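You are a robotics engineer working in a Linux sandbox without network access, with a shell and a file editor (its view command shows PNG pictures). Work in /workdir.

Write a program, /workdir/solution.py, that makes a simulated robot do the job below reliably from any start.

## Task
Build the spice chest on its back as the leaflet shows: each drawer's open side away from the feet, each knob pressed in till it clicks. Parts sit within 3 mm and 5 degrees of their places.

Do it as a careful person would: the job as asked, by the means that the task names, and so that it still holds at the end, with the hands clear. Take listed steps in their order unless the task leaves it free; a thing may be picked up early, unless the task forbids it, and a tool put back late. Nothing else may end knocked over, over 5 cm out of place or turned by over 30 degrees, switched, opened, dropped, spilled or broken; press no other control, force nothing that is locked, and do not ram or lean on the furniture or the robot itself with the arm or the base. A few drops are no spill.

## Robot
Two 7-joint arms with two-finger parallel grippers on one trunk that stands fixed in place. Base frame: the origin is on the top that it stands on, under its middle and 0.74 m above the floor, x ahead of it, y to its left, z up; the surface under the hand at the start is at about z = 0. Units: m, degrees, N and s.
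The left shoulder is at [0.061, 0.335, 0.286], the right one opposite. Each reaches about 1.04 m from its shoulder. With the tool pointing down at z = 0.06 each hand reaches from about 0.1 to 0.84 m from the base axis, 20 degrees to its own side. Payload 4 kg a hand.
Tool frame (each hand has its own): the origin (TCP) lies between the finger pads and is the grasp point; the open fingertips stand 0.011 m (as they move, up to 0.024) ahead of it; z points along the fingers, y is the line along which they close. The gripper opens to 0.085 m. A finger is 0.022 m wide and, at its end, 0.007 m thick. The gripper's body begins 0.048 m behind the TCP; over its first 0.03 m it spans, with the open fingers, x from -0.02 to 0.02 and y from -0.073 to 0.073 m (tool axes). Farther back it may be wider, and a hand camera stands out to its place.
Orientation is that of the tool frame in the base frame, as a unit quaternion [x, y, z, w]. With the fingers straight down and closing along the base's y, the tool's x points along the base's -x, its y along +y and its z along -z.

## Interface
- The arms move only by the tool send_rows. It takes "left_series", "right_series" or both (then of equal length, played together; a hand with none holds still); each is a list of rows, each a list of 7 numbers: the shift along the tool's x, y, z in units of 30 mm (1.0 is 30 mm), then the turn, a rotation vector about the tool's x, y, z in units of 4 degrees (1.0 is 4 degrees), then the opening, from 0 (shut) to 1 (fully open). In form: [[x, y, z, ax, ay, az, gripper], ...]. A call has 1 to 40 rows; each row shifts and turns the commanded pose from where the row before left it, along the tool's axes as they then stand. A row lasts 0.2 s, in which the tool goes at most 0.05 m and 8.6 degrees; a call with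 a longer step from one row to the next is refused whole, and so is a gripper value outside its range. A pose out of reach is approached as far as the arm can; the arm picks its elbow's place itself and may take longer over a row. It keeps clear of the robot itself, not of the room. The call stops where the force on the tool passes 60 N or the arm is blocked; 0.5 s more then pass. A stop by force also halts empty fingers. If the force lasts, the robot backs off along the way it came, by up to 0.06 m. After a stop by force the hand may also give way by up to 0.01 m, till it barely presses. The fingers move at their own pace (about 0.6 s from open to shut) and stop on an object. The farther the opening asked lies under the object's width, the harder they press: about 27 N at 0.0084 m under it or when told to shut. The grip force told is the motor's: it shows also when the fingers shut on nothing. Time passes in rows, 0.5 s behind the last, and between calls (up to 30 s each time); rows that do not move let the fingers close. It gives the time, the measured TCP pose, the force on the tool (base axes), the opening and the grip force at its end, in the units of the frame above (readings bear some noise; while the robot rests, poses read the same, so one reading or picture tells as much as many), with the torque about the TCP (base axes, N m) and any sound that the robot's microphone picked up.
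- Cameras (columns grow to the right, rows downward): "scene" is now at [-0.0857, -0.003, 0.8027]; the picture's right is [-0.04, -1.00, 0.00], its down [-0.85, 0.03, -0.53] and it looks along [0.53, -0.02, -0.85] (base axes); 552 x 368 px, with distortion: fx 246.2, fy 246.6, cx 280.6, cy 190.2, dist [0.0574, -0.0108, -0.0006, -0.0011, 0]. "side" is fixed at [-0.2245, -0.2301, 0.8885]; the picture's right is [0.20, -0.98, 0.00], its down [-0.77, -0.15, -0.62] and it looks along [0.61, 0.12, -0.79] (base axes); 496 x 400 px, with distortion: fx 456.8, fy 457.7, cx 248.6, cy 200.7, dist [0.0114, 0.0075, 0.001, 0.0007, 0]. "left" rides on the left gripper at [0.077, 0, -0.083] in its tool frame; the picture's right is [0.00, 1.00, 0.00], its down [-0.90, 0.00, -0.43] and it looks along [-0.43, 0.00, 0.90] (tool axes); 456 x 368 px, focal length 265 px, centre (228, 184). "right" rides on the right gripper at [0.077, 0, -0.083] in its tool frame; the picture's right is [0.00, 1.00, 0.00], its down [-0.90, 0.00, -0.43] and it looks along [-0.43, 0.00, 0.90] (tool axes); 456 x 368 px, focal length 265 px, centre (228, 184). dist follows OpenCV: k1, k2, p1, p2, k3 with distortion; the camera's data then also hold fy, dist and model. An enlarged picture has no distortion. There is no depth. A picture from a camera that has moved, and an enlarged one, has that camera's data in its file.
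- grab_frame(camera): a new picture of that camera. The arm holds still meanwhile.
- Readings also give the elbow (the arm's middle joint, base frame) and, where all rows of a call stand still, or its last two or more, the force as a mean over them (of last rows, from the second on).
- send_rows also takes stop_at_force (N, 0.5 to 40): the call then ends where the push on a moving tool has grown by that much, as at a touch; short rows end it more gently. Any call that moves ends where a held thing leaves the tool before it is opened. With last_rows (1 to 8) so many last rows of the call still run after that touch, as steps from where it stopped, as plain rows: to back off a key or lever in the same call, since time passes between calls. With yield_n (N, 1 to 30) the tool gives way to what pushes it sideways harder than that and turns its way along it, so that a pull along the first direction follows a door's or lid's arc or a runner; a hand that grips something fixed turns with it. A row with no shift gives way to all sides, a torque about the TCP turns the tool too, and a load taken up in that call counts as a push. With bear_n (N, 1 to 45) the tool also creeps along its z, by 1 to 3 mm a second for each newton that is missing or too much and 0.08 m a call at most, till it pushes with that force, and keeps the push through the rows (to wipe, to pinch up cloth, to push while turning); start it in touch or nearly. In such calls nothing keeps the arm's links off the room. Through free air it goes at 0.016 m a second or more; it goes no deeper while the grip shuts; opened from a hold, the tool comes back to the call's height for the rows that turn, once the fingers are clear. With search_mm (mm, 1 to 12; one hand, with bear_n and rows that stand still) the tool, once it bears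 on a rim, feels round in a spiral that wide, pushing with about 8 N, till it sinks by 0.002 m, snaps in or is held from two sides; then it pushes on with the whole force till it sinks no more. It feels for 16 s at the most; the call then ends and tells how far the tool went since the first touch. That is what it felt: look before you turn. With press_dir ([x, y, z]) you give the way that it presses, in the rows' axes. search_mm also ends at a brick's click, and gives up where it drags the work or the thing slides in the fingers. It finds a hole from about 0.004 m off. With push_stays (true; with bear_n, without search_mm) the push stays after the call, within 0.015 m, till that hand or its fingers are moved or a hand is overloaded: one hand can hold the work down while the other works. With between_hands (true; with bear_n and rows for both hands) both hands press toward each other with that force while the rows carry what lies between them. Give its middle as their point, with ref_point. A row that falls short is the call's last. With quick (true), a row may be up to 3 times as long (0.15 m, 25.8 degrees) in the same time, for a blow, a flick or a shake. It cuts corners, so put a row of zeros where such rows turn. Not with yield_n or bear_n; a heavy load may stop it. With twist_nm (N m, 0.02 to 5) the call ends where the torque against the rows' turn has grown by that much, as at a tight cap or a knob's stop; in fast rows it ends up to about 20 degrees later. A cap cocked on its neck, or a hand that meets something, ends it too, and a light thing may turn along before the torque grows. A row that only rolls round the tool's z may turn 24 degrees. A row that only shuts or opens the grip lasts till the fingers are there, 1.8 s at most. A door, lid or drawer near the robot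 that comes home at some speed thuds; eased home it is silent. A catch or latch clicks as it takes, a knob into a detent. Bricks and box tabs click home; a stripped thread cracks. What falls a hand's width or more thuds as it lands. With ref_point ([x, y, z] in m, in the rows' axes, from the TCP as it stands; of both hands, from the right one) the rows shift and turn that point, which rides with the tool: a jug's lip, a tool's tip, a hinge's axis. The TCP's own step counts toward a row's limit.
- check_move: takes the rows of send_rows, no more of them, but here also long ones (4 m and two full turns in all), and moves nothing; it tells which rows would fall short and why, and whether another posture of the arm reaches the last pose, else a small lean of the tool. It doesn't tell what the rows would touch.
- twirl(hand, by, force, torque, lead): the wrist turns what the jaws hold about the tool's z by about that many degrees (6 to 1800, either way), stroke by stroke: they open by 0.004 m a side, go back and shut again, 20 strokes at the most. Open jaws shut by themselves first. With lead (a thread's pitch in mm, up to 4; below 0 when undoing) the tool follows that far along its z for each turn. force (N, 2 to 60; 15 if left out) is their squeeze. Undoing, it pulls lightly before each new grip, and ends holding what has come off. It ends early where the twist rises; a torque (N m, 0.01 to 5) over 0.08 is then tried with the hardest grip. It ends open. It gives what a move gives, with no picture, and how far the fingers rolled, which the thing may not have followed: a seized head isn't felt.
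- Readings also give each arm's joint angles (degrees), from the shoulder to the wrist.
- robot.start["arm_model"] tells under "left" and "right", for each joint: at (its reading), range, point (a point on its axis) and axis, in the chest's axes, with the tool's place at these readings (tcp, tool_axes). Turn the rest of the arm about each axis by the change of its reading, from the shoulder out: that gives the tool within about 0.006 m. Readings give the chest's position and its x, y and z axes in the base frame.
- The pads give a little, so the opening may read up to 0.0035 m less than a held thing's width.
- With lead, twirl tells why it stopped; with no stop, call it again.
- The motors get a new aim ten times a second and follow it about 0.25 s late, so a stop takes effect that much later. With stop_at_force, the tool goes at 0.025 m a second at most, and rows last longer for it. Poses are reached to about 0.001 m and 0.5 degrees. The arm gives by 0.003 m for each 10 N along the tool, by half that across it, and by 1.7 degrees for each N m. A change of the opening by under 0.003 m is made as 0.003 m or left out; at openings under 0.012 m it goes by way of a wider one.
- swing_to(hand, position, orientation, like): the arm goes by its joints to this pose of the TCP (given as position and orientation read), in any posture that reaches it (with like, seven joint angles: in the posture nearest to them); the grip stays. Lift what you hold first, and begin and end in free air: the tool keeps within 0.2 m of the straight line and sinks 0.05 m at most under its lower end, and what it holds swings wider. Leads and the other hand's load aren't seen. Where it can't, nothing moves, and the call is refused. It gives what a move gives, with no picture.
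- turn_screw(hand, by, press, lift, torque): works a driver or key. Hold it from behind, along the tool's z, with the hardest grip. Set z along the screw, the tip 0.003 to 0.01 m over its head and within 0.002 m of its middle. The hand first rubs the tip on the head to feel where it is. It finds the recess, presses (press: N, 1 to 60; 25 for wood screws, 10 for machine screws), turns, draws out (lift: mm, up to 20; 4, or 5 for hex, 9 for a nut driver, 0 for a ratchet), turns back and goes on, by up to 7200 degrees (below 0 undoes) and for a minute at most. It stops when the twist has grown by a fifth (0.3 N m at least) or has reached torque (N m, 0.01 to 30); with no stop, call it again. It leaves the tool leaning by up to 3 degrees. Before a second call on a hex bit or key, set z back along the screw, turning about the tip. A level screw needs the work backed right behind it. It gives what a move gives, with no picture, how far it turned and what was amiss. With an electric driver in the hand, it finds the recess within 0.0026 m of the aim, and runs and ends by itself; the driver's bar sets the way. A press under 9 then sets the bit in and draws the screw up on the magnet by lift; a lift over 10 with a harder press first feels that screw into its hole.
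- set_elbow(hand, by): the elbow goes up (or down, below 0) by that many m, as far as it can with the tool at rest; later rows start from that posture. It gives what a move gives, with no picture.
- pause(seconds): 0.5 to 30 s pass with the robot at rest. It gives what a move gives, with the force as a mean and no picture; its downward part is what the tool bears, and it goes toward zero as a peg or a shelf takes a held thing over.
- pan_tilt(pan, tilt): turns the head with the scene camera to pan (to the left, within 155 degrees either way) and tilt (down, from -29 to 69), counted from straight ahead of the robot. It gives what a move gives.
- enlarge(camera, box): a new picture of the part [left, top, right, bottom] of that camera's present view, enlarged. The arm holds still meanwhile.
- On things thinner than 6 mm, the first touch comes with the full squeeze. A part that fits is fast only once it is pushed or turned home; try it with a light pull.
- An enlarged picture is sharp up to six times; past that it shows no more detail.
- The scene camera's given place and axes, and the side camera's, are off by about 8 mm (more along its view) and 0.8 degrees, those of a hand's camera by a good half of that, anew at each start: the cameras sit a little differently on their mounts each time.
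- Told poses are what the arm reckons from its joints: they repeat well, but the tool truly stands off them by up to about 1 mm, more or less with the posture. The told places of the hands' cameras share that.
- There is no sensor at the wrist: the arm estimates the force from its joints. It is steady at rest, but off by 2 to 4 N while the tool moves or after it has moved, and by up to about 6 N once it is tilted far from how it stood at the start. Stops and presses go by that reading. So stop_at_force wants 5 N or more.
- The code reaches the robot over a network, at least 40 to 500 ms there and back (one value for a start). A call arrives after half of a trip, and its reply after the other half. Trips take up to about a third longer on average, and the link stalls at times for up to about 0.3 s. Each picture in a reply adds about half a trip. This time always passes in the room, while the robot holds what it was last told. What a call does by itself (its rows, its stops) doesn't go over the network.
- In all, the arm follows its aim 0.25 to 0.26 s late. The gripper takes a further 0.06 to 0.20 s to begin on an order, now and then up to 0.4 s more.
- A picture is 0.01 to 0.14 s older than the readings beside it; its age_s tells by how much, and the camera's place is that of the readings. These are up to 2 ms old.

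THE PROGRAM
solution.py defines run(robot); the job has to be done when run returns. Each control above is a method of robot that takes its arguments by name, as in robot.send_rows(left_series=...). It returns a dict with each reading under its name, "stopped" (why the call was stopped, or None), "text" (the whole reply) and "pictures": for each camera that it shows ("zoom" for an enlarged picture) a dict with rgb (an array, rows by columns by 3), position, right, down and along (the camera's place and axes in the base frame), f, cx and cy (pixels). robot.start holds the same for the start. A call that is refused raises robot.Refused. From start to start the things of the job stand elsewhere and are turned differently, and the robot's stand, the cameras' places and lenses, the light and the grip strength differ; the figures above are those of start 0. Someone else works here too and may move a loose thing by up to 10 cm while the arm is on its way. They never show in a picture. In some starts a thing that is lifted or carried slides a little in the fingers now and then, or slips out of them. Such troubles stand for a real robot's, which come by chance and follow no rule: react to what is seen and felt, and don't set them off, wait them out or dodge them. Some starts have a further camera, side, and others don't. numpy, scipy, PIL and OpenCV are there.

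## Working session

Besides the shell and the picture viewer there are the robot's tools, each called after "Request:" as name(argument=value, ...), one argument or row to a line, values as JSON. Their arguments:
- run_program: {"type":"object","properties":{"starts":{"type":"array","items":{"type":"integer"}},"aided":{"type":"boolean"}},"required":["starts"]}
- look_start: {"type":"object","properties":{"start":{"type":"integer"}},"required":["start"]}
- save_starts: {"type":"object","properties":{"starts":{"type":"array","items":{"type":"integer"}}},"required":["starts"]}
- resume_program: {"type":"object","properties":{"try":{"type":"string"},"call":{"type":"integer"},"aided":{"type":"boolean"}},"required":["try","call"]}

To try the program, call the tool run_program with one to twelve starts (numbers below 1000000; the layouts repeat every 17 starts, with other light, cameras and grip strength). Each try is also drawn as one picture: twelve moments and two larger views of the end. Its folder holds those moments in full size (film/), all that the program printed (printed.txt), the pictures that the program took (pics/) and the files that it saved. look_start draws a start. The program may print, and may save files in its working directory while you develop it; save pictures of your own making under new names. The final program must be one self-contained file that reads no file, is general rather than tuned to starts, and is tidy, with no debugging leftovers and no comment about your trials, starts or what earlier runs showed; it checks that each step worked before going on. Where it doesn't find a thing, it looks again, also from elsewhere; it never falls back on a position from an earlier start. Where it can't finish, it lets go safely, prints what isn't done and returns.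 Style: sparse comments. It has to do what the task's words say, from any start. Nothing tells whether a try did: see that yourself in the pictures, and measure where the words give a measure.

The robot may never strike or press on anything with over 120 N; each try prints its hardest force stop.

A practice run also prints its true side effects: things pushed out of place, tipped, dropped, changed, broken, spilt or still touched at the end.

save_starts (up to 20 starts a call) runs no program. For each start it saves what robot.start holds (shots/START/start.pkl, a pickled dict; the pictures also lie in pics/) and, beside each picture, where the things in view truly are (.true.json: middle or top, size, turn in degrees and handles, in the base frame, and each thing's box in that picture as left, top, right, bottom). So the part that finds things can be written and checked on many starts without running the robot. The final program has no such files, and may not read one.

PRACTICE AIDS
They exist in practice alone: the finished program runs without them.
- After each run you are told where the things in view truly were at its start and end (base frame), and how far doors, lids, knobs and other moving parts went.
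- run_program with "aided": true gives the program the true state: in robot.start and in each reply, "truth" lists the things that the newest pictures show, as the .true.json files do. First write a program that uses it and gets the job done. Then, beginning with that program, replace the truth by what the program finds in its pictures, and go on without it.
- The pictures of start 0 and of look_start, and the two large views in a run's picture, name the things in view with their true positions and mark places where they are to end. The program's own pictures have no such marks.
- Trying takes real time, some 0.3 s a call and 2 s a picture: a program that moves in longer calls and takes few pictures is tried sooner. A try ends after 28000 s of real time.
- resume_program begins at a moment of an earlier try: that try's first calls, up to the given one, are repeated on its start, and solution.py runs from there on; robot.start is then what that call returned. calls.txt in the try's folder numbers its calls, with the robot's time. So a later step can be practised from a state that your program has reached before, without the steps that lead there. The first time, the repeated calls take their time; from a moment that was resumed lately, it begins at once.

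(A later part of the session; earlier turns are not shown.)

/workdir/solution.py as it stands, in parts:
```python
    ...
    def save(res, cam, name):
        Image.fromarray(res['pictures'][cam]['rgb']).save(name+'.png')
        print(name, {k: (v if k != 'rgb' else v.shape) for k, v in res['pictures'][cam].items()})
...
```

Request:
run_program(
  starts=[7],
  aided=true,
)

```text
start 7: the program ran to its end; ended at 15 s after 9 calls; force stops 0; side effects: none; picture: runs/002_start7/film.png
truly, at the start (base frame, m): spice chest carcass middle [0.314, -0.033, 0.047], turned -96.0 degrees; single groove shelf middle [0.343, 0.199, 0.046], turned -80.0 degrees; double groove shelf middle [0.384, 0.207, 0.046], turned -80.0 degrees; wide divider middle [0.293, 0.237, 0.046], turned -80.0 degrees; narrow divider middle [0.309, 0.148, 0.046], turned -80.0 degrees; long drawer box middle [0.511, -0.359, 0.04], turned 116.0 degrees; deep drawer box middle [0.2, -0.193, 0.04], turned 14.0 degrees; deep drawer box middle [0.365, -0.196, 0.04], turned 11.0 degrees; shallow drawer box middle [0.39, -0.315, 0.04], turned -95.0 degrees; shallow drawer box middle [0.322, -0.405, 0.04], turned 98.0 degrees; turned walnut knob middle [0.133, 0.302, 0.008], turned 130.0 degrees; turned walnut knob middle [0.479, 0.132, 0.008], turned -10.0 degrees; turned walnut knob middle [0.104, 0.015, 0.008], turned 158.0 degrees; turned walnut knob middle [0.446, 0.163, 0.008], turned -177.0 degrees; turned walnut knob middle [0.149, 0.228, 0.008], turned 68.0 degrees; turned walnut knob middle [0.106, 0.193, 0.008], turned -154.0 degrees
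truly, at the end (base frame, m): spice chest carcass middle [0.314, -0.033, 0.047], turned -96.0 degrees; single groove shelf middle [0.343, 0.199, 0.046], turned -80.0 degrees; double groove shelf middle [0.384, 0.207, 0.046], turned -80.0 degrees; wide divider middle [0.293, 0.237, 0.046], turned -80.0 degrees; narrow divider middle [0.309, 0.148, 0.046], turned -80.0 degrees; long drawer box middle [0.511, -0.359, 0.04], turned 116.0 degrees; deep drawer box middle [0.2, -0.193, 0.04], turned 14.0 degrees; deep drawer box middle [0.365, -0.196, 0.04], turned 11.0 degrees; shallow drawer box middle [0.39, -0.315, 0.04], turned -95.0 degrees; shallow drawer box middle [0.322, -0.405, 0.04], turned 98.0 degrees; turned walnut knob middle [0.133, 0.302, 0.008], turned 130.0 degrees; turned walnut knob middle [0.479, 0.132, 0.008], turned -10.0 degrees; turned walnut knob middle [0.104, 0.015, 0.008], turned 158.0 degrees; turned walnut knob middle [0.446, 0.163, 0.008], turned -177.0 degrees; turned walnut knob middle [0.149, 0.228, 0.008], turned 68.0 degrees; turned walnut knob middle [0.106, 0.193, 0.008], turned -154.0 degrees
0.0, 1.0]]
head pan, tilt: [-3.0, 62.6] []
clock: 10.8
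left_position: [0.2998, 0.5004, 0.2999]
left_orientation: [0.0, 1.0, 0.0, 0.0]
left_force: [-1.3, -1.5, -2.4]
left_torque: [0.2, 0.08, -0.03]
left_opening: 0.0851
left_finger_force: 0.0
left_joint angles: [-99.1, 42.1, -111.1, 107.2, 38.7, 90.6, 162.1]
left_elbow: [0.0023, 0.6021, 0.6019]
right_position: [0.3002, -0.4004, 0.3002]
right_orientation: [0.0, 1.0, 0.001, 0.001]
right_force: [1.6, 1.5, -0.7]
right_torque: [0.08, -0.02, -0.22]
right_opening: 0.0851
right_finger_force: 0.0
right_joint angles: [-98.2, 29.8, -114.1, 112.8, 27.3, 81.3, 156.6]
right_elbow: [0.017, -0.53, 0.654]
chest position: [0.0, -0.0002, 0.2856]
chest axes: [[1.0, 0.0, 0.0], [0.0, 1.0, 0.0], [0.0, 0.0, 1.0]]
head pan, tilt: [-0.1, 45.1] []
a {'position': array([-7.140e-02, -1.000e-04,  8.212e-01]), 'right': array([-0.0017, -1.    ,  0.    ]), 'down': array([-0.7086,  0.0012, -0.7056]), 'along': array([ 0.7056, -0.0012, -0.7086]), 'f': 234.9, 'cx': 280.6, 'cy': 190.2, 'fy': 235.2, 'dist': array([ 0.0574, -0.0108, -0.0006, -0.0011,  0.    ]), 'model': 'radial', 'age_s': 0.035, 'rgb': (368, 552, 3)}
z0 {'position': array([-7.140e-02, -1.000e-04,  8.212e-01]), 'right': array([-0.0017, -1.    ,  0.    ]), 'down': array([-0.7086,  0.0012, -0.7056]), 'along': array([ 0.7056, -0.0012, -0.7086]), 'f': 635.3, 'cx': 290.5, 'cy': 345.7, 'age_s': 0.022, 'rgb': (372, 552, 3)}
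z1 {'position': array([-7.140e-02, -1.000e-04,  8.212e-01]), 'right': array([-0.0017, -1.    ,  0.    ]), 'down': array([-0.7086,  0.0012, -0.7056]), 'along': array([ 0.7056, -0.0012, -0.7086]), 'f': 1483.2, 'cx': 467.1, 'cy': 686.2, 'age_s': 0.039, 'rgb': (372, 552, 3)}
z2 {'position': array([-7.140e-02, -1.000e-04,  8.212e-01]), 'right': array([-0.0017, -1.    ,  0.    ]), 'down': array([-0.7086,  0.0012, -0.7056]), 'along': array([ 0.7056, -0.0012, -0.7086]), 'f': 1483.2, 'cx': 91.5, 'cy': 686.2, 'age_s': 0.02, 'rgb': (372, 552, 3)}
z3 {'position': array([-7.140e-02, -1.000e-04,  8.212e-01]), 'right': array([-0.0017, -1.    ,  0.    ]), 'down': array([-0.7086,  0.0012, -0.7056]), 'along': array([ 0.7056, -0.0012, -0.7086]), 'f': 1467.3, 'cx': 465.7, 'cy': 435.3, 'age_s': 0.024, 'rgb': (372, 552, 3)}
z4 {'position': array([-7.140e-02, -1.000e-04,  8.212e-01]), 'right': array([-0.0017, -1.    ,  0.    ]), 'down': array([-0.7086,  0.0012, -0.7056]), 'along': array([ 0.7056, -0.0012, -0.7086]), 'f': 1467.3, 'cx': 93.0, 'cy': 435.3, 'age_s': 0.028, 'rgb': (372, 552, 3)}
```

```bash
cd /workdir; ls -R runs/002_start7; cat runs/002_start7/calls.txt; head -50 runs/002_start7/printed.txt; python3 -c "
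from PIL import Image
W=Image.new('RGB',(552*3,372*2))
for i,n in enumerate(['a','z1','z2','z0','z3','z4']): W.paste(Image.open(f'runs/002_start7/{n}.png'),((i%3)*552,(i//3)*372))
W.save('/tmp/m.png')"
```

```text
runs/002_start7:
a.png
calls.txt
film
film.png
pics
printed.txt
solution.py
z0.png
z1.png
z2.png
z3.png
z4.png

runs/002_start7/film:
00_0s.png
01_0s.png
02_9s.png
03_9s.png
04_9s.png
05_9s.png
06_11s.png
07_11s.png
08_11s.png
09_11s.png
10_15s.png
11_15s.png

runs/002_start7/pics:
000_left.json
000_left.png
000_right.json
000_right.png
000_scene.json
000_scene.png
000_side.json
000_side.png
005_scene.json
005_scene.png
006_zoom.json
006_zoom.png
007_zoom.json
007_zoom.png
008_zoom.json
008_zoom.png
009_zoom.json
009_zoom.png
010_zoom.json
010_zoom.png
1 5.0 s send_rows
2 9.3 s send_rows
3 10.8 s pan_tilt
4 11.2 s grab_frame
5 11.7 s enlarge
6 12.4 s enlarge
7 13.0 s enlarge
8 13.7 s enlarge
9 14.3 s enlarge
clock: 5.0
left_position: [0.2997, 0.5004, 0.2999]
left_orientation: [-0.001, 1.0, -0.001, 0.002]
left_force: [-0.9, -1.5, -2.5]
left_torque: [0.2, 0.22, -0.05]
left_opening: 0.0851
left_finger_force: 0.1
left_joint angles: [-99.2, 42.2, -111.2, 107.3, 38.7, 90.5, 162.1]
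left_elbow: [0.0008, 0.603, 0.6011]
right_position: [0.4123, -0.2029, 0.3734]
right_orientation: [0.0, 1.0, 0.001, 0.001]
right_force: [0.4, 0.1, -0.4]
right_torque: [-0.01, 0.06, -0.01]
right_opening: 0.0851
right_finger_force: 0.1
right_joint angles: [-26.5, 16.5, -62.1, 83.9, 14.6, 88.2, 145.0]
right_elbow: [0.1578, -0.389, 0.691]
left joints allow a turn about the tool's z of: [40.0, -360.0]
chest position: [0.0, -0.0002, 0.2856]
chest axes: [[1.0, 0.0001, 0.0], [-0.0001, 1.0, 0.0], [0.0, 0.0, 1.0]]
head pan, tilt: [-3.0, 62.6] []
clock: 9.3
left_position: [0.2998, 0.5003, 0.2998]
left_orientation: [0.0, 1.0, -0.001, 0.0]
left_force: [-1.3, -1.5, -2.3]
left_torque: [0.19, 0.08, -0.03]
left_opening: 0.0851
left_finger_force: 0.1
left_joint angles: [-99.1, 42.1, -111.1, 107.2, 38.7, 90.6, 162.1]
left_elbow: [0.0023, 0.6021, 0.6019]
right_position: [0.3001, -0.4008, 0.3003]
right_orientation: [0.0, 1.0, 0.003, 0.002]
right_force: [1.2, 1.6, -0.2]
right_torque: [0.04, -0.08, -0.21]
right_opening: 0.0851
right_finger_force: 0.1
right_joint angles: [-98.4, 30.1, -114.3, 112.8, 27.3, 81.4, 156.6]
right_elbow: [0.016, -0.532, 0.653]
right joints allow a turn about the tool's z of: [360.0, -70.0]
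chest position: [0.0, -0.0002, 0.2856]
chest axes: [[1.0, 0.0, 0.0], [0.0, 1.0, 0.0], [0.0, 0.0, 1.0]]
head pan, tilt: [-3.0, 62.6] []
clock: 10.8
left_position: [0.2998, 0.5004, 0.2999]
left_orientation: [0.0, 1.0, 0.0, 0.0]
left_force: [-1.3, -1.5, -2.4]
left_torque: [0.2, 0.08, -0.03]
left_opening: 0.0851
left_finger_force: 0.0
left_joint angles: [-99.1, 42.1, -111.1, 107.2, 38.7, 90.6, 162.1]
```

View /tmp/m.png

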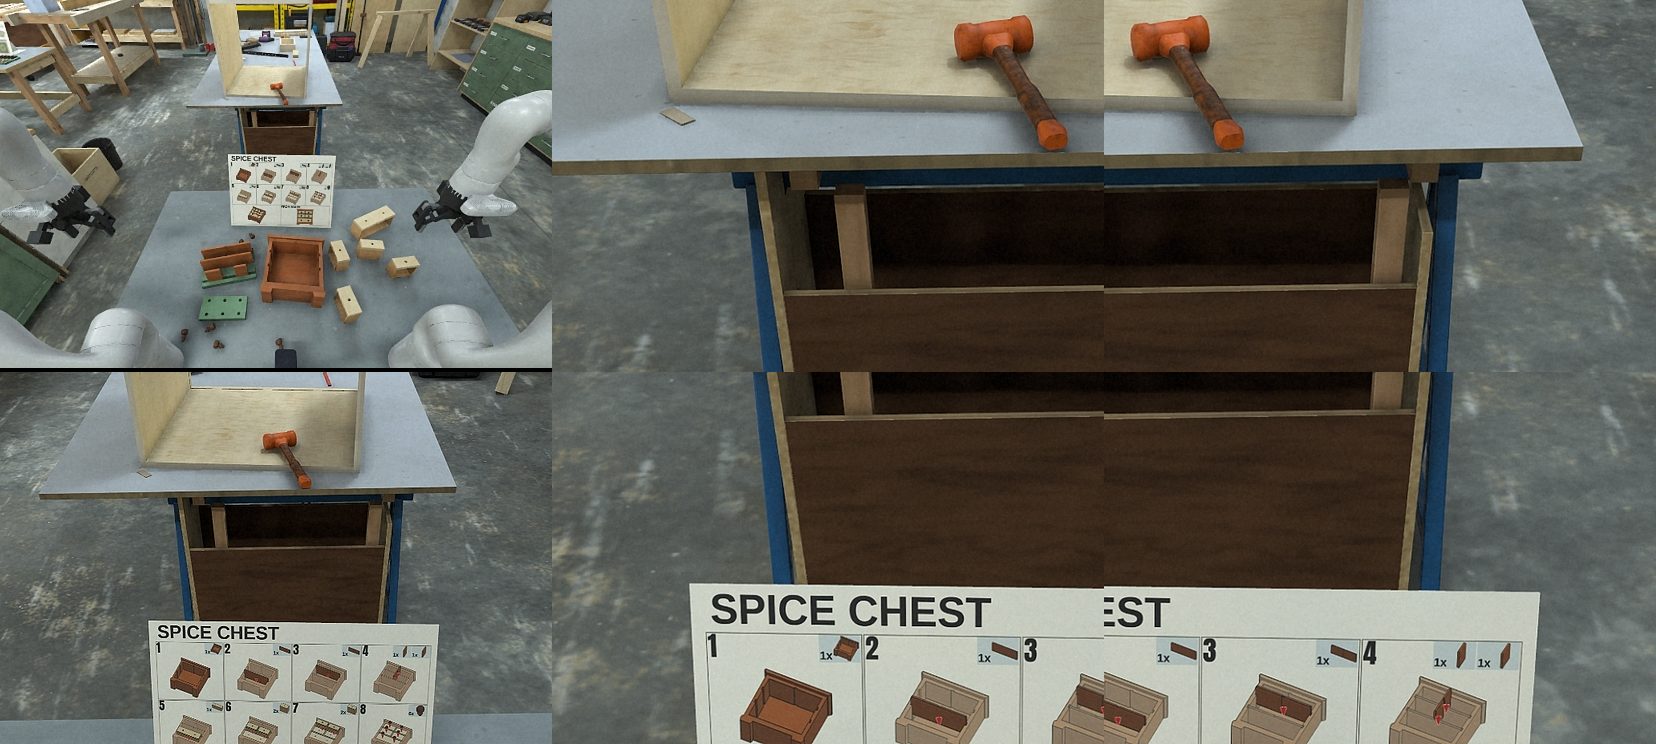

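```bash
cd /workdir; cat > probe_lib.py <<'E'
import numpy as np, json
from scipy.spatial.transform import Rotation as Rot
from PIL import Image

def pose(r, h):
    return np.array(r[h+'_position']), Rot.from_quat(r[h+'_orientation'])

def rows_to(p0, R0, p1, R1, g, step=0.04, ang=8):
    rv = (R0.inv()*R1).as_rotvec()
    n = int(max(1, np.ceil(np.linalg.norm(p1-p0)/step), np.ceil(np.degrees(np.linalg.norm(rv))/ang)))
    out = []
    for i in range(n):
        R = R0*Rot.from_rotvec(rv*i/n)
        out.append(list(R.inv().apply((p1-p0)/n)/0.03)+list(np.degrees(rv)/n/4)+[g])
    return [[float(x) for x in r] for r in out]

def down(yaw, pitch=0):
    return Rot.from_euler('z', yaw, degrees=True)*Rot.from_euler('y', -pitch, degrees=True)*Rot.from_quat([0,1,0,0])
CAM = np.array([0.077, 0, -0.083]); ALONG = np.array([-0.4311, 0, 0.9023])
class P:
    def __init__(s, robot):
        s.robot = robot; s.r = robot.start
    def go(s, h, p, R, g=1, **k):
        p0, R0 = pose(s.r, h)
        s.r = s.robot.send_rows(**{h+'_series': rows_to(p0, R0, np.array(p, float), R, g)}, **k)
        print(h, s.r[h+'_position'], s.r[h+'_joint angles'], s.r['stopped'])
    def look(s, h, target, dist, yaw, pitch):
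        R = down(yaw, pitch)
        p = np.array(target) - R.apply(ALONG)*dist - R.apply(CAM)
        s.go(h, p, R)
    def snap(s, h, name, box=None):
        res = s.robot.grab_frame(camera=h) if box is None else s.robot.enlarge(camera=h, box=box)
        pic = res['pictures'][h if box is None else 'zoom']
        Image.fromarray(pic['rgb']).save(name+'.png')
        json.dump({k: np.asarray(v).tolist() for k, v in pic.items() if k != 'rgb'}, open(name+'.json', 'w'))
        return res
E
cat probe_lib.py > solution.py; cat >> solution.py <<'E'
def run(robot):
    a = P(robot)
    a.go('right', [0.3, -0.4, 0.3], down(0))
    a.go('left', [0.35, 0.05, 0.33], down(0, 20))
    a.look('left', [0.58, 0.0, 0.13], 0.36, 0, 25)
    a.snap('left', 'l')
    for i, b in enumerate([[70, 40, 230, 170], [226, 40, 386, 170], [70, 150, 230, 280], [226, 150, 386, 280]]):
        a.snap('left', 'l%d' % i, b)
    a.look('left', [0.314, -0.033, 0.09], 0.28, 0, -25)
    a.snap('left', 'c'); a.snap('left', 'c0', [100, 80, 356, 288])
    a.look('left', [0.34, 0.2, 0.086], 0.25, 0, -25)
    a.snap('left', 'r'); a.snap('left', 'r0', [100, 80, 356, 288])
    a.look('left', [0.34, 0.2, 0.05], 0.28, 0, 10)
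    a.snap('left', 'r1', [100, 80, 356, 288])
    a.look('left', [0.19, 0.2, 0.01], 0.2, 0, -25)
    a.snap('left', 'k'); a.snap('left', 'k0', [100, 80, 356, 288])
    a.go('left', [0.3, 0.3, 0.3], down(0))
    a.look('right', [0.35, -0.3, 0.05], 0.3, 0, 0)
    a.snap('right', 'd'); a.snap('right', 'd0', [100, 80, 356, 288])
E
cat > mont.py <<'E'
import sys
from PIL import Image, ImageDraw
def mont(files, cols, out='/tmp/m.png', scale=1):
    ims=[Image.open(f).convert('RGB') for f in files]
    if scale!=1: ims=[i.resize((int(i.width*scale),int(i.height*scale)),Image.LANCZOS) for i in ims]
    w=max(i.width for i in ims); h=max(i.height for i in ims)
    W=Image.new('RGB',(w*cols,h*((len(ims)+cols-1)//cols)))
    for i,im in enumerate(ims):
        ImageDraw.Draw(im).text((3,3),files[i].split('/')[-1],fill=(255,255,0))
        W.paste(im,((i%cols)*w,(i//cols)*h))
    W.save(out)
if __name__=='__main__':
    mont(sys.argv[3:],int(sys.argv[1]),scale=float(sys.argv[2]))
E
```

```text
(no output)
```

Request:
run_program(
  starts=[7],
  aided=true,
)

```text
start 7: the program ran to its end; ended at 29 s after 23 calls; force stops 0; side effects: none; picture: runs/003_start7/film.png
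truly, at the start (base frame, m): spice chest carcass middle [0.314, -0.033, 0.047], turned -96.0 degrees; single groove shelf middle [0.343, 0.199, 0.046], turned -80.0 degrees; double groove shelf middle [0.384, 0.207, 0.046], turned -80.0 degrees; wide divider middle [0.293, 0.237, 0.046], turned -80.0 degrees; narrow divider middle [0.309, 0.148, 0.046], turned -80.0 degrees; long drawer box middle [0.511, -0.359, 0.04], turned 116.0 degrees; deep drawer box middle [0.2, -0.193, 0.04], turned 14.0 degrees; deep drawer box middle [0.365, -0.196, 0.04], turned 11.0 degrees; shallow drawer box middle [0.39, -0.315, 0.04], turned -95.0 degrees; shallow drawer box middle [0.322, -0.405, 0.04], turned 98.0 degrees; turned walnut knob middle [0.133, 0.302, 0.008], turned 130.0 degrees; turned walnut knob middle [0.479, 0.132, 0.008], turned -10.0 degrees; turned walnut knob middle [0.104, 0.015, 0.008], turned 158.0 degrees; turned walnut knob middle [0.446, 0.163, 0.008], turned -177.0 degrees; turned walnut knob middle [0.149, 0.228, 0.008], turned 68.0 degrees; turned walnut knob middle [0.106, 0.193, 0.008], turned -154.0 degrees
truly, at the end (base frame, m): spice chest carcass middle [0.314, -0.033, 0.047], turned -96.0 degrees; single groove shelf middle [0.343, 0.199, 0.046], turned -80.0 degrees; double groove shelf middle [0.384, 0.207, 0.046], turned -80.0 degrees; wide divider middle [0.293, 0.237, 0.046], turned -80.0 degrees; narrow divider middle [0.309, 0.148, 0.046], turned -80.0 degrees; long drawer box middle [0.511, -0.359, 0.04], turned 116.0 degrees; deep drawer box middle [0.2, -0.193, 0.04], turned 14.0 degrees; deep drawer box middle [0.365, -0.196, 0.04], turned 11.0 degrees; shallow drawer box middle [0.39, -0.315, 0.04], turned -95.0 degrees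; shallow drawer box middle [0.322, -0.405, 0.04], turned 98.0 degrees; turned walnut knob middle [0.133, 0.302, 0.008], turned 130.0 degrees; turned walnut knob middle [0.479, 0.132, 0.008], turned -10.0 degrees; turned walnut knob middle [0.104, 0.015, 0.008], turned 158.0 degrees; turned walnut knob middle [0.446, 0.163, 0.008], turned -177.0 degrees; turned walnut knob middle [0.149, 0.228, 0.008], turned 68.0 degrees; turned walnut knob middle [0.106, 0.193, 0.008], turned -154.0 degrees
right [0.2998, -0.3997, 0.3] [-98.3, 30.1, -114.3, 112.9, 27.3, 81.3, 156.5] None
left [0.3497, 0.0503, 0.33] [24.5, 6.4, -35.6, 100.4, 23.2, 65.7, 112.3] None
left [0.4069, -0.0007, 0.3156] [30.5, 16.5, -34.1, 94.0, 34.8, 64.4, 104.1] None
left [0.3468, -0.0322, 0.2627] [21.3, 42.3, -40.5, 67.5, 5.3, 92.5, 123.0] None
left [0.3714, 0.1999, 0.2281] [-9.7, 32.2, -40.3, 92.1, 7.8, 84.7, 147.7] None
left [0.2679, 0.2001, 0.2092] [-14.7, -8.7, -46.8, 132.6, -1.2, 45.0, 148.4] None
left [0.2224, 0.2, 0.1023] [-7.7, 33.4, -42.9, 127.0, 10.9, 49.5, 137.2] None
left [0.3002, 0.3004, 0.3005] [-3.4, -7.8, -8.2, 114.8, -1.5, 73.1, 175.9] None
right [0.2976, -0.3008, 0.2382] [-82.4, 17.6, -104.5, 122.9, 19.5, 63.3, 148.1] None
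```

```bash
cd /workdir/runs/003_start7; python3 ../../mont.py 2 1.5 l0.png l1.png l2.png l3.png; cp /tmp/m.png /tmp/m1.png;  python3 ../../mont.py 3 1.2 l.png c0.png r0.png r1.png k0.png d0.png
```

```text
(no output)
```

View /tmp/m1.png

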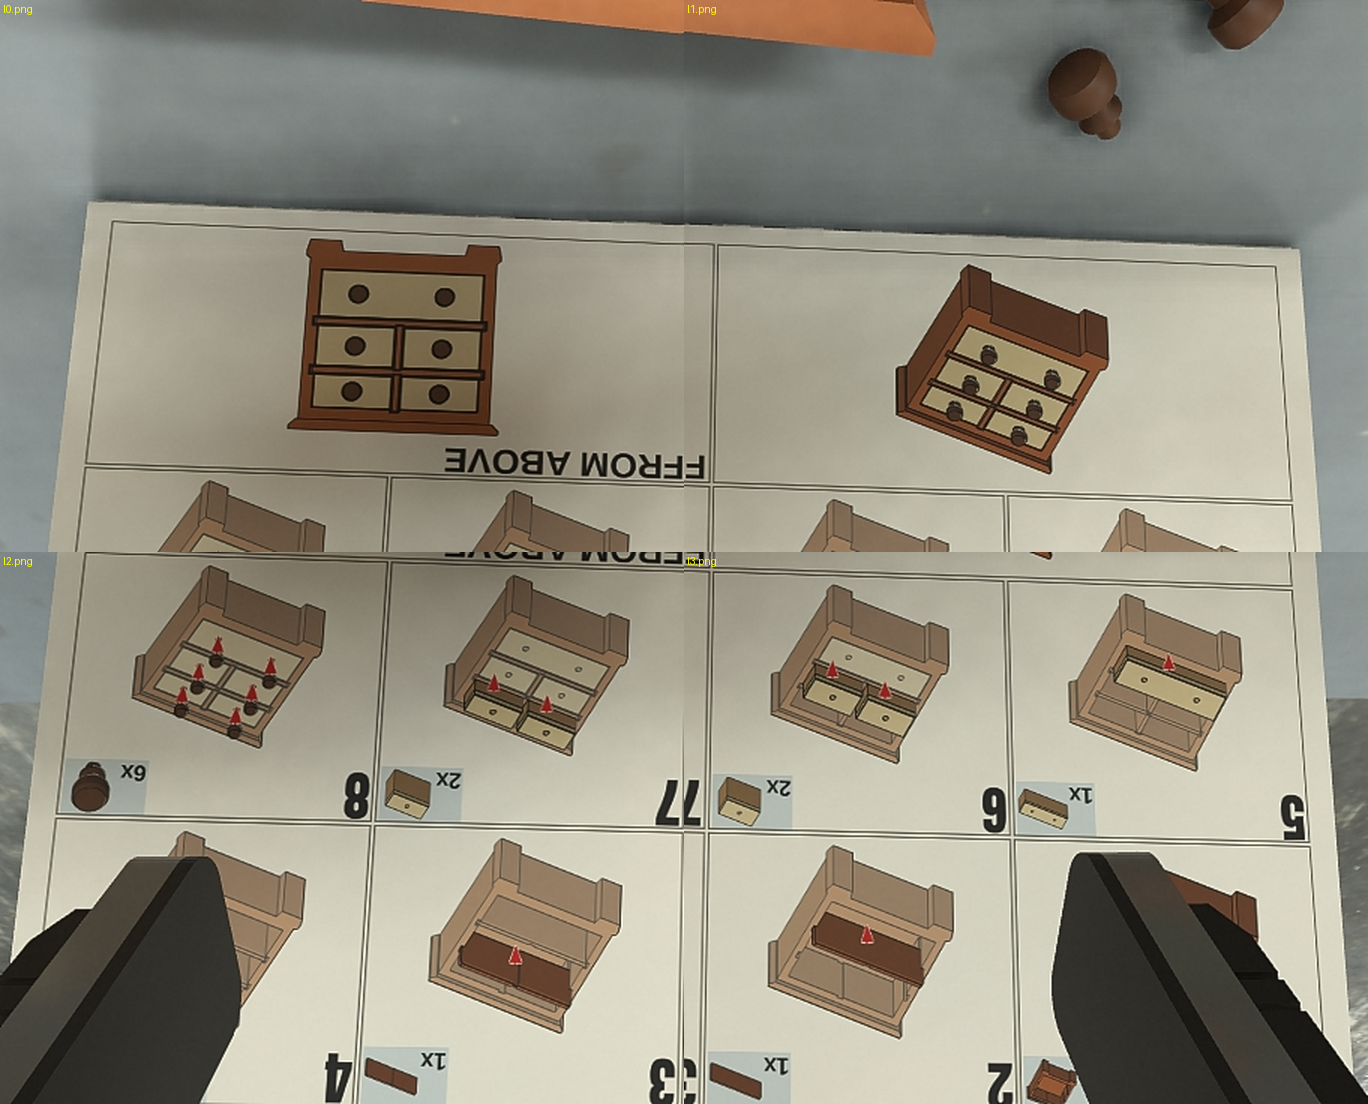

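View /tmp/m.png

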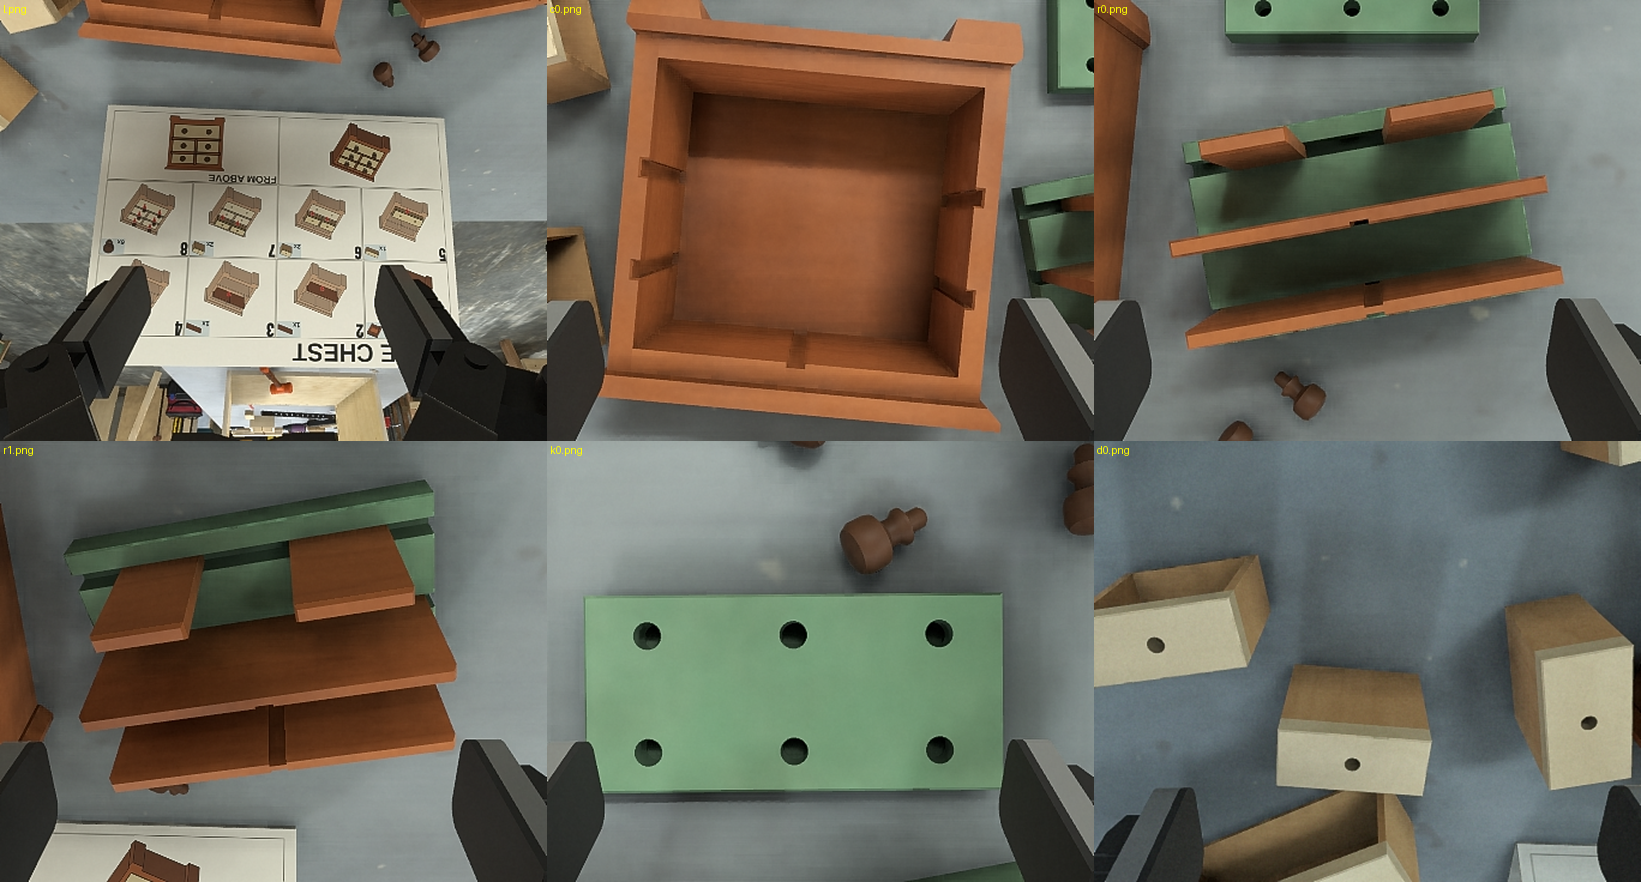

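```bash
cd /workdir; cat probe_lib.py > solution.py; cat >> solution.py <<'E'
def box(cx, cy, z):
    return [cx-228/z, cy-184/z, cx+228/z, cy+184/z]
def run(robot):
    a = P(robot)
    a.go('right', [0.3, -0.4, 0.3], down(0))
    C = [0.314, -0.033, 0.09]
    k = 0
    for yaw, pitch, d in [(0,-25,.26),(0,0,.28),(45,-10,.28),(90,-25,.26),(135,-10,.28),(180,-25,.26),(180,0,.28),(90,-25,.33),(0,-25,.33),(-45,-15,.28)]:
        a.look('left', C, d, yaw, pitch)
        a.snap('left', 'c%d' % k, box(228, 170, 1.45)); k += 1
    a.look('left', C, .26, 0, -25)
    k = 0
    for cx, cy in [(160,120),(300,120),(160,250),(300,250),(150,185),(310,185),(228,260)]:
        a.snap('left', 'cz%d' % k, box(cx, cy, 4.5)); k += 1
    a.go('left', [0.3, 0.2, 0.3], down(0))
    a.snap('left', 'f0')
    a.snap('left', 'f1', box(90, 270, 4)); a.snap('left', 'f2', box(366, 270, 4))
    a.go('left', [0.3, 0.2, 0.3], down(0), 0); a.go('left', [0.3, 0.2, 0.3], down(0), 0)
    a.snap('left', 'f3'); a.snap('left', 'f4', box(228, 270, 4))
    a.look('left', [0.149, 0.228, 0.008], 0.16, 0, -25)
    a.snap('left', 'k0', box(228, 184, 5))
    a.look('left', [0.149, 0.228, 0.008], 0.16, -22, 0)
    a.snap('left', 'k1', box(228, 184, 5))
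    a.go('left', [0.3, 0.3, 0.3], down(0))
    a.look('right', [0.322, -0.405, 0.06], 0.2, 8, 10)
    a.snap('right', 'd0', box(228, 184, 2))
    a.look('right', [0.322, -0.405, 0.08], 0.18, 8, -25)
    a.snap('right', 'd1', box(228, 184, 3))
    a.look('right', [0.322, -0.405, 0.08], 0.2, 0, -25)
    a.look('right', [0.39, -0.315, 0.05], 0.22, -30, 20)
    a.snap('right', 'd2', box(228, 184, 2.5))
    a.go('right', [0.4, -0.3, 0.3], down(0))
    a.look('right', [0.511, -0.359, 0.06], 0.25, 0, 10)
    a.snap('right', 'd3', box(228, 184, 1.8))
    # the left gripper seen from the right hand
    a.go('right', [0.3, -0.3, 0.3], down(0))
    a.go('left', [0.33, 0.1, 0.25], down(0))
    a.look('right', [0.33, 0.1, 0.35], 0.35, 90, 62)
    a.snap('right', 'g0')
    a.go('left', [0.33, 0.1, 0.25], down(90))
    a.snap('right', 'g1')
    a.go('left', [0.33, 0.1, 0.25], down(90), 0.3); a.go('left', [0.33, 0.1, 0.25], down(90), 0.3)
    a.snap('right', 'g2')
    a.go('left', [0.33, 0.1, 0.25], down(90), 0); a.go('left', [0.33, 0.1, 0.25], down(90), 0)
    a.snap('right', 'g3')
E
sed -i 's/^    def look(s, h, target, dist, yaw, pitch):/    def look(s, h, target, dist, yaw, pitch, g=1):/; s/        s.go(h, p, R)$/        s.go(h, p, R, g)/' solution.py probe_lib.py
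python3 - <<'E'
for f in ['solution.py','probe_lib.py']:
    s=open('/workdir/'+f).read()
    s=s.replace("""        json.dump({k: np.asarray(v).tolist() for k, v in pic.items() if k != 'rgb'}, open(name+'.json', 'w'))""",
"""        d = {k: np.asarray(v).tolist() for k, v in pic.items() if k != 'rgb'}
        d.update({k: v for k, v in res.items() if k.startswith(('left', 'right', 'truth'))})
        json.dump(d, open(name+'.json', 'w'))""")
    s=s.replace("rows_to(p0, R0, np.array(p, float), R, g)}","rows_to(p0, R0, np.array(p, float), R, g)+[[0,0,0,0,0,0,g]]*2}")
    open('/workdir/'+f,'w').write(s)
E
```

```text
(no output)
```

Request:
run_program(
  starts=[7],
)

```text
start 7: the program ran to its end; ended at 96 s after 64 calls; force stops 0; side effects: none; picture: runs/004_start7/film.png
truly, at the start (base frame, m): spice chest carcass middle [0.314, -0.033, 0.047], turned -96.0 degrees; single groove shelf middle [0.343, 0.199, 0.046], turned -80.0 degrees; double groove shelf middle [0.384, 0.207, 0.046], turned -80.0 degrees; wide divider middle [0.293, 0.237, 0.046], turned -80.0 degrees; narrow divider middle [0.309, 0.148, 0.046], turned -80.0 degrees; long drawer box middle [0.511, -0.359, 0.04], turned 116.0 degrees; deep drawer box middle [0.2, -0.193, 0.04], turned 14.0 degrees; deep drawer box middle [0.365, -0.196, 0.04], turned 11.0 degrees; shallow drawer box middle [0.39, -0.315, 0.04], turned -95.0 degrees; shallow drawer box middle [0.322, -0.405, 0.04], turned 98.0 degrees; turned walnut knob middle [0.133, 0.302, 0.008], turned 130.0 degrees; turned walnut knob middle [0.479, 0.132, 0.008], turned -10.0 degrees; turned walnut knob middle [0.104, 0.015, 0.008], turned 158.0 degrees; turned walnut knob middle [0.446, 0.163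, 0.008], turned -177.0 degrees; turned walnut knob middle [0.149, 0.228, 0.008], turned 68.0 degrees; turned walnut knob middle [0.106, 0.193, 0.008], turned -154.0 degrees
truly, at the end (base frame, m): spice chest carcass middle [0.314, -0.033, 0.047], turned -96.0 degrees; single groove shelf middle [0.343, 0.199, 0.046], turned -80.0 degrees; double groove shelf middle [0.384, 0.207, 0.046], turned -80.0 degrees; wide divider middle [0.293, 0.237, 0.046], turned -80.0 degrees; narrow divider middle [0.309, 0.148, 0.046], turned -80.0 degrees; long drawer box middle [0.511, -0.359, 0.04], turned 116.0 degrees; deep drawer box middle [0.2, -0.193, 0.04], turned 14.0 degrees; deep drawer box middle [0.365, -0.196, 0.04], turned 11.0 degrees; shallow drawer box middle [0.39, -0.315, 0.04], turned -95.0 degrees; shallow drawer box middle [0.322, -0.405, 0.04], turned 98.0 degrees; turned walnut knob middle [0.133, 0.302, 0.008], turned 130.0 degrees; turned walnut knob middle [0.479, 0.132, 0.008], turned -10.0 degrees; turned walnut knob middle [0.104, 0.015, 0.008], turned 158.0 degrees; turned walnut knob middle [0.446, 0.163, 0.008], turned -177.0 degrees; turned walnut knob middle [0.149, 0.228, 0.008], turned 68.0 degrees; turned walnut knob middle [0.106, 0.193, 0.008], turned -154.0 degrees
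ft [0.3466, -0.0322, 0.2424] [23.6, 41.5, -34.0, 70.2, 1.9, 89.1, 126.3] None
left [0.2703, -0.0335, 0.2601] [35.6, 21.2, -33.5, 93.2, 12.2, 69.3, 108.2] None
left [0.3043, -0.0432, 0.2648] [32.2, 22.4, -25.4, 89.8, -0.2, 68.1, 79.4] None
left [0.3141, -0.0001, 0.2421] [19.2, 9.9, -21.5, 115.5, -23.5, 41.1, 66.0] None
left [0.3235, -0.0433, 0.2643] [62.1, 15.6, 8.3, 97.4, -1.0, 57.2, -8.9] None
left [0.2816, -0.033, 0.2425] [109.1, 17.7, 42.7, 108.4, 15.1, 50.1, -77.5] None
left [0.3577, -0.0324, 0.2588] [68.2, 25.3, 27.3, 85.3, -12.1, 72.7, -39.5] None
left [0.3134, -0.0018, 0.312] [50.6, 3.5, 13.1, 107.7, -24.8, 55.1, 64.0] None
left [0.3454, -0.0328, 0.3125] [42.8, 35.1, 3.9, 61.9, -18.2, 102.9, 139.8] None
left [0.3153, -0.0343, 0.2654] [51.5, 31.6, -3.4, 73.2, -0.5, 89.9, 170.6] None
left [0.3467, -0.0333, 0.2415] [43.2, 37.2, 4.1, 71.1, -18.0, 91.6, 143.3] None
left [0.2995, 0.1999, 0.2998] [35.6, -3.8, 7.1, 111.7, 0.3, 72.2, 151.5] None
left [0.3004, 0.1999, 0.2994] [35.6, -4.1, 6.9, 111.9, 0.5, 71.7, 151.2] None
left [0.3001, 0.2001, 0.3003] [35.7, -3.6, 6.8, 111.4, 0.7, 72.5, 150.5] None
left [0.1815, 0.2285, 0.0602] [18.7, 30.6, -3.8, 138.4, -12.8, 35.3, 170.1] None
left [0.1731, 0.2269, 0.0635] [3.8, 28.3, -32.7, 144.9, 15.9, 25.8, 137.6] None
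left [0.3007, 0.3003, 0.2998] [-1.8, -7.7, -6.9, 114.9, -1.4, 72.9, 175.7] None
right [0.296, -0.4093, 0.1543] [-94.0, 35.5, -98.3, 139.1, 50.2, 47.5, 149.7] None
right [0.3544, -0.3999, 0.1526] [-46.9, 48.5, -66.8, 104.1, 37.5, 85.4, 153.0] None
right [0.3549, -0.4052, 0.1725] [-49.9, 46.1, -66.9, 102.1, 33.8, 86.3, 150.6] None
right [0.341, -0.287, 0.1515] [-20.2, 10.5, -52.2, 139.8, 50.3, 34.3, 76.9] None
right [0.3995, -0.3003, 0.2995] [-56.0, 25.3, -85.7, 100.6, 25.9, 78.4, 145.0] None
right [0.4565, -0.3585, 0.1957] [-56.8, 33.2, -75.2, 113.2, 43.1, 54.6, 142.3] None
right [0.3004, -0.3001, 0.2994] [-85.7, 22.6, -115.5, 113.8, 20.9, 77.3, 143.4] None
left [0.3309, 0.0995, 0.2502] [19.2, 11.9, -25.6, 105.6, 6.2, 63.8, 132.5] None
right [0.3292, -0.1393, 0.3941] [-42.4, 87.0, -148.5, 119.3, 54.7, 74.2, 175.3] None
left [0.3302, 0.0999, 0.2495] [28.3, 10.7, -13.8, 106.2, 2.5, 63.3, 47.4] None
left [0.3293, 0.1004, 0.2507] [28.5, 10.4, -13.8, 106.4, 2.7, 63.3, 46.5] None
left [0.3303, 0.1002, 0.2494] [28.5, 10.6, -13.7, 106.4, 2.7, 63.1, 46.6] None
left [0.3297, 0.0998, 0.2501] [28.7, 10.9, -13.8, 105.9, 2.9, 63.9, 46.6] None
left [0.3309, 0.0996, 0.2501] [28.6, 11.0, -13.8, 105.7, 3.0, 63.9, 46.7] None
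```

```bash
cd /workdir/runs/004_start7; python3 ../../mont.py 4 1 cz0.png cz1.png cz4.png cz6.png k0.png k1.png f1.png f4.png d0.png d1.png d2.png d3.png g0.png g1.png g2.png g3.png
```

```text
(no output)
```

View /tmp/m.png

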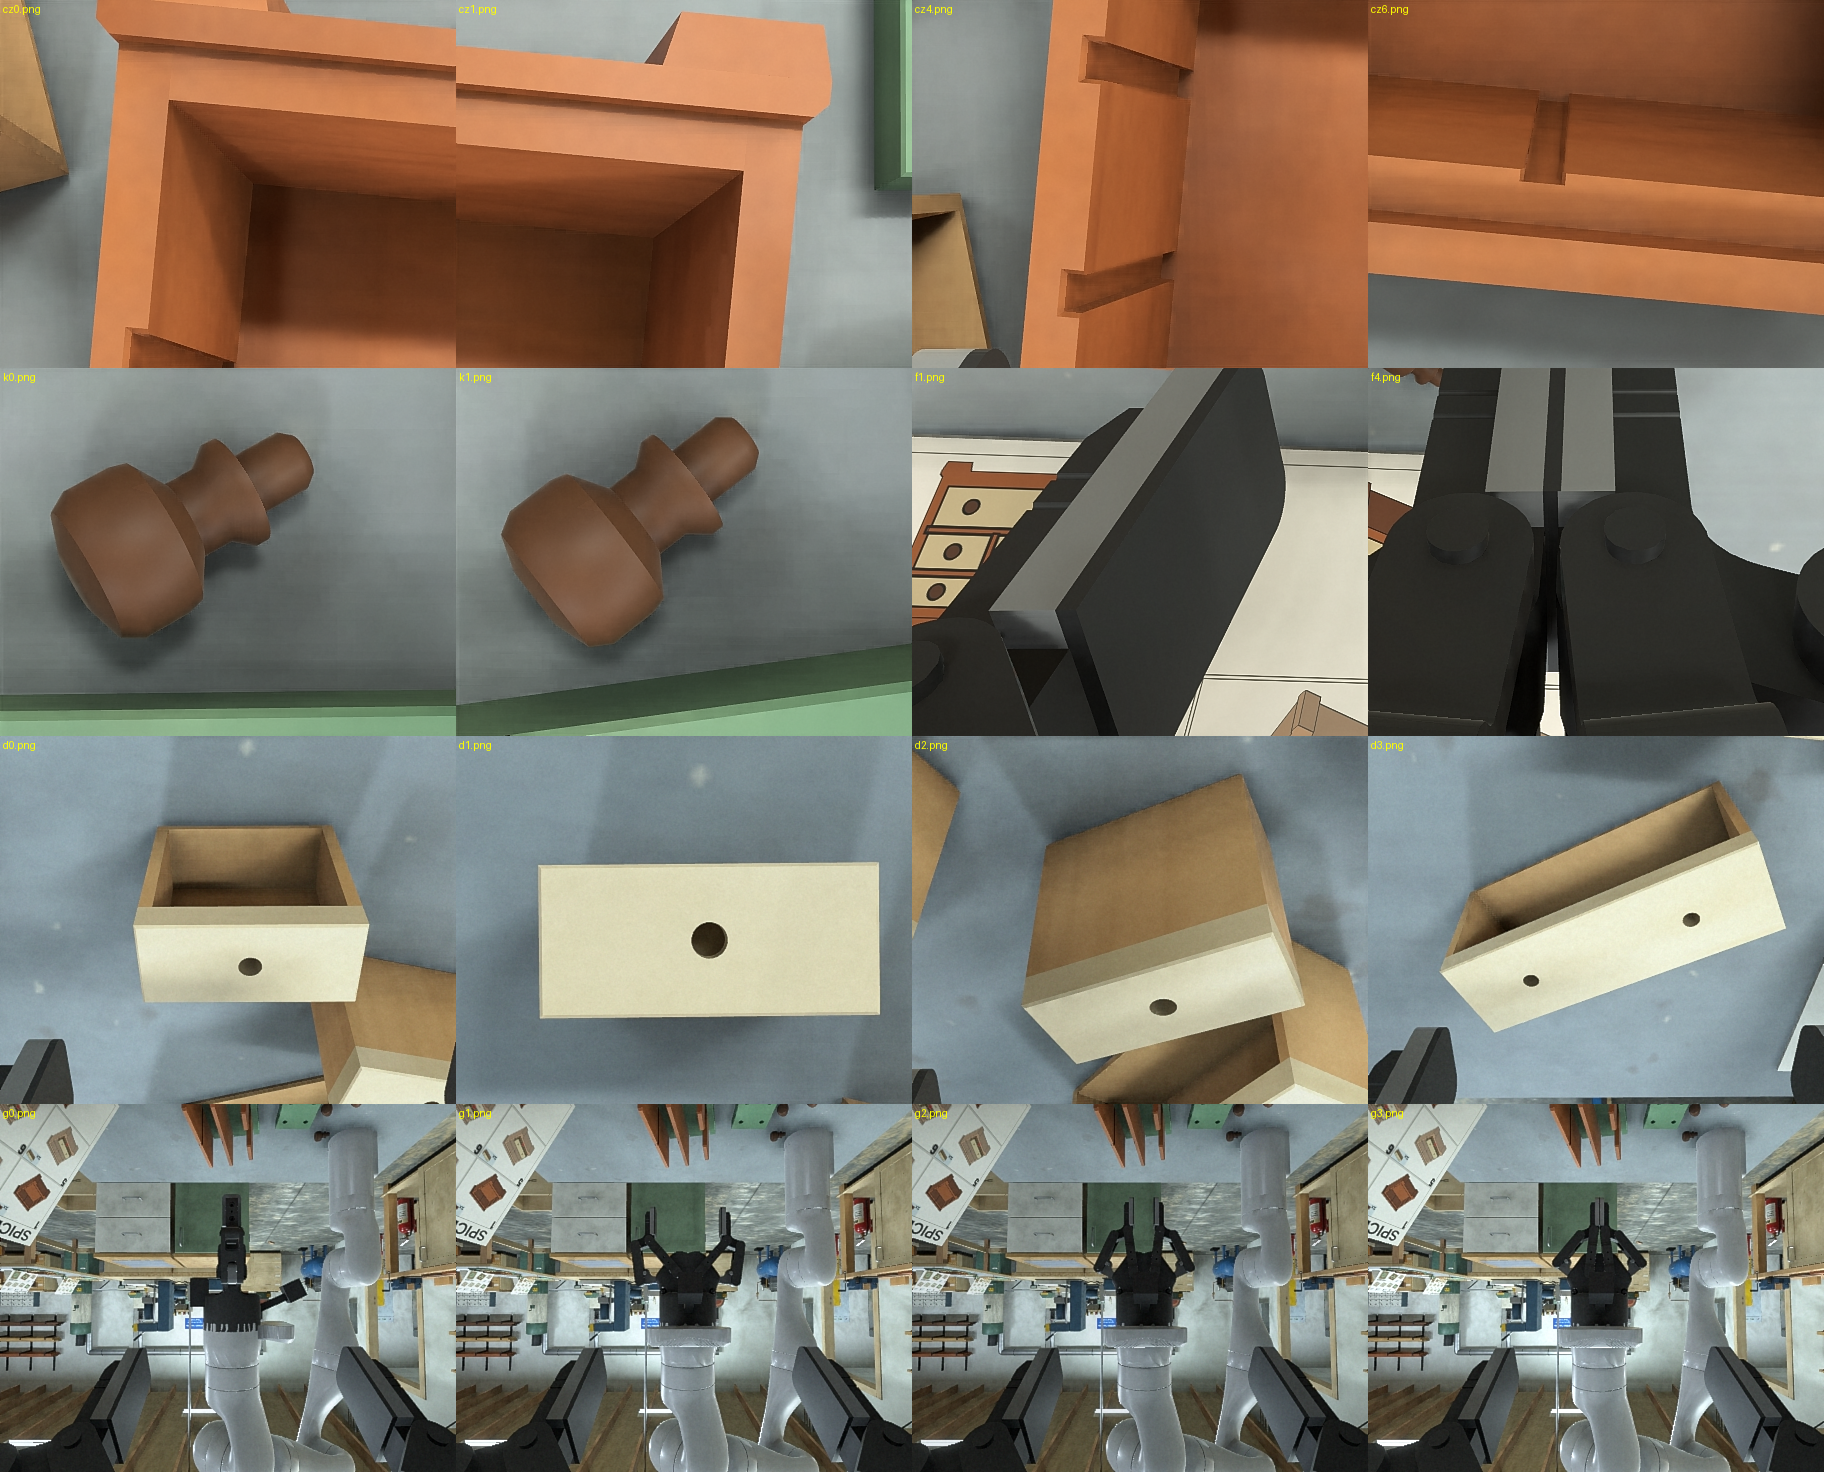

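```bash
cd /workdir; cat > dev.py <<'E'
import json, numpy as np, cv2
from PIL import Image
def load(path):
    d=json.load(open(path+'.json'))
    for k in ('position','right','down','along','dist'):
        if k in d: d[k]=np.array(d[k],float)
    d['rgb']=np.array(Image.open(path+'.png').convert('RGB'))
    return d
def proj(p,X):
    R=np.array([p['right'],p['down'],p['along']]); c=(X-p['position'])@R.T
    return np.stack([c[...,0]/c[...,2]*p['f']+p['cx'],c[...,1]/c[...,2]*p['f']+p['cy']],-1)
def rect(p,c,yaw,z,half,res,grid=0.01,off=-0.5):
    n=int(2*half/res); u=(np.arange(n)+.5)*res-half
    U,V=np.meshgrid(u,-u); a=np.radians(yaw)
    X=np.stack([c[0]+U*np.cos(a)-V*np.sin(a),c[1]+U*np.sin(a)+V*np.cos(a),U*0+z],-1)
    uv=(proj(p,X)+off).astype(np.float32)
    im=cv2.remap(p['rgb'],uv[...,0],uv[...,1],cv2.INTER_CUBIC)
    if grid:
        for g in np.arange(-int(half/grid),int(half/grid)+1)*grid:
            for h in np.arange(-int(half/grid),int(half/grid)+1)*grid:
                i,j=int(round((g+half)/res)),int(round((h+half)/res))
                if 0<=i<n and 0<=j<n: cv2.circle(im,(i,j),1,(0,0,255) if abs(g)>1e-6 and abs(h)>1e-6 else (255,255,0),-1)
    return im
E
python3 -c "
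from dev import *
ims=[rect(load('runs/004_start7/c%d'%k),[0.314,-0.033],-96,0.09,0.12,0.0003) for k in (0,5)]
Image.fromarray(np.hstack(ims)).save('/tmp/m.png')
p=load('runs/004_start7/c0'); print({k:v for k,v in p.items() if k!='rgb'})
"
```

```text
{'position': array([ 0.3121, -0.0324,  0.3503]), 'right': array([ 1.2e-03,  1.0e+00, -7.0e-04]), 'down': array([ 1.    , -0.0011,  0.009 ]), 'along': array([ 9.e-03, -7.e-04, -1.e+00]), 'f': 384.5, 'cx': 228.0, 'cy': 204.3, 'age_s': 0.04}
```

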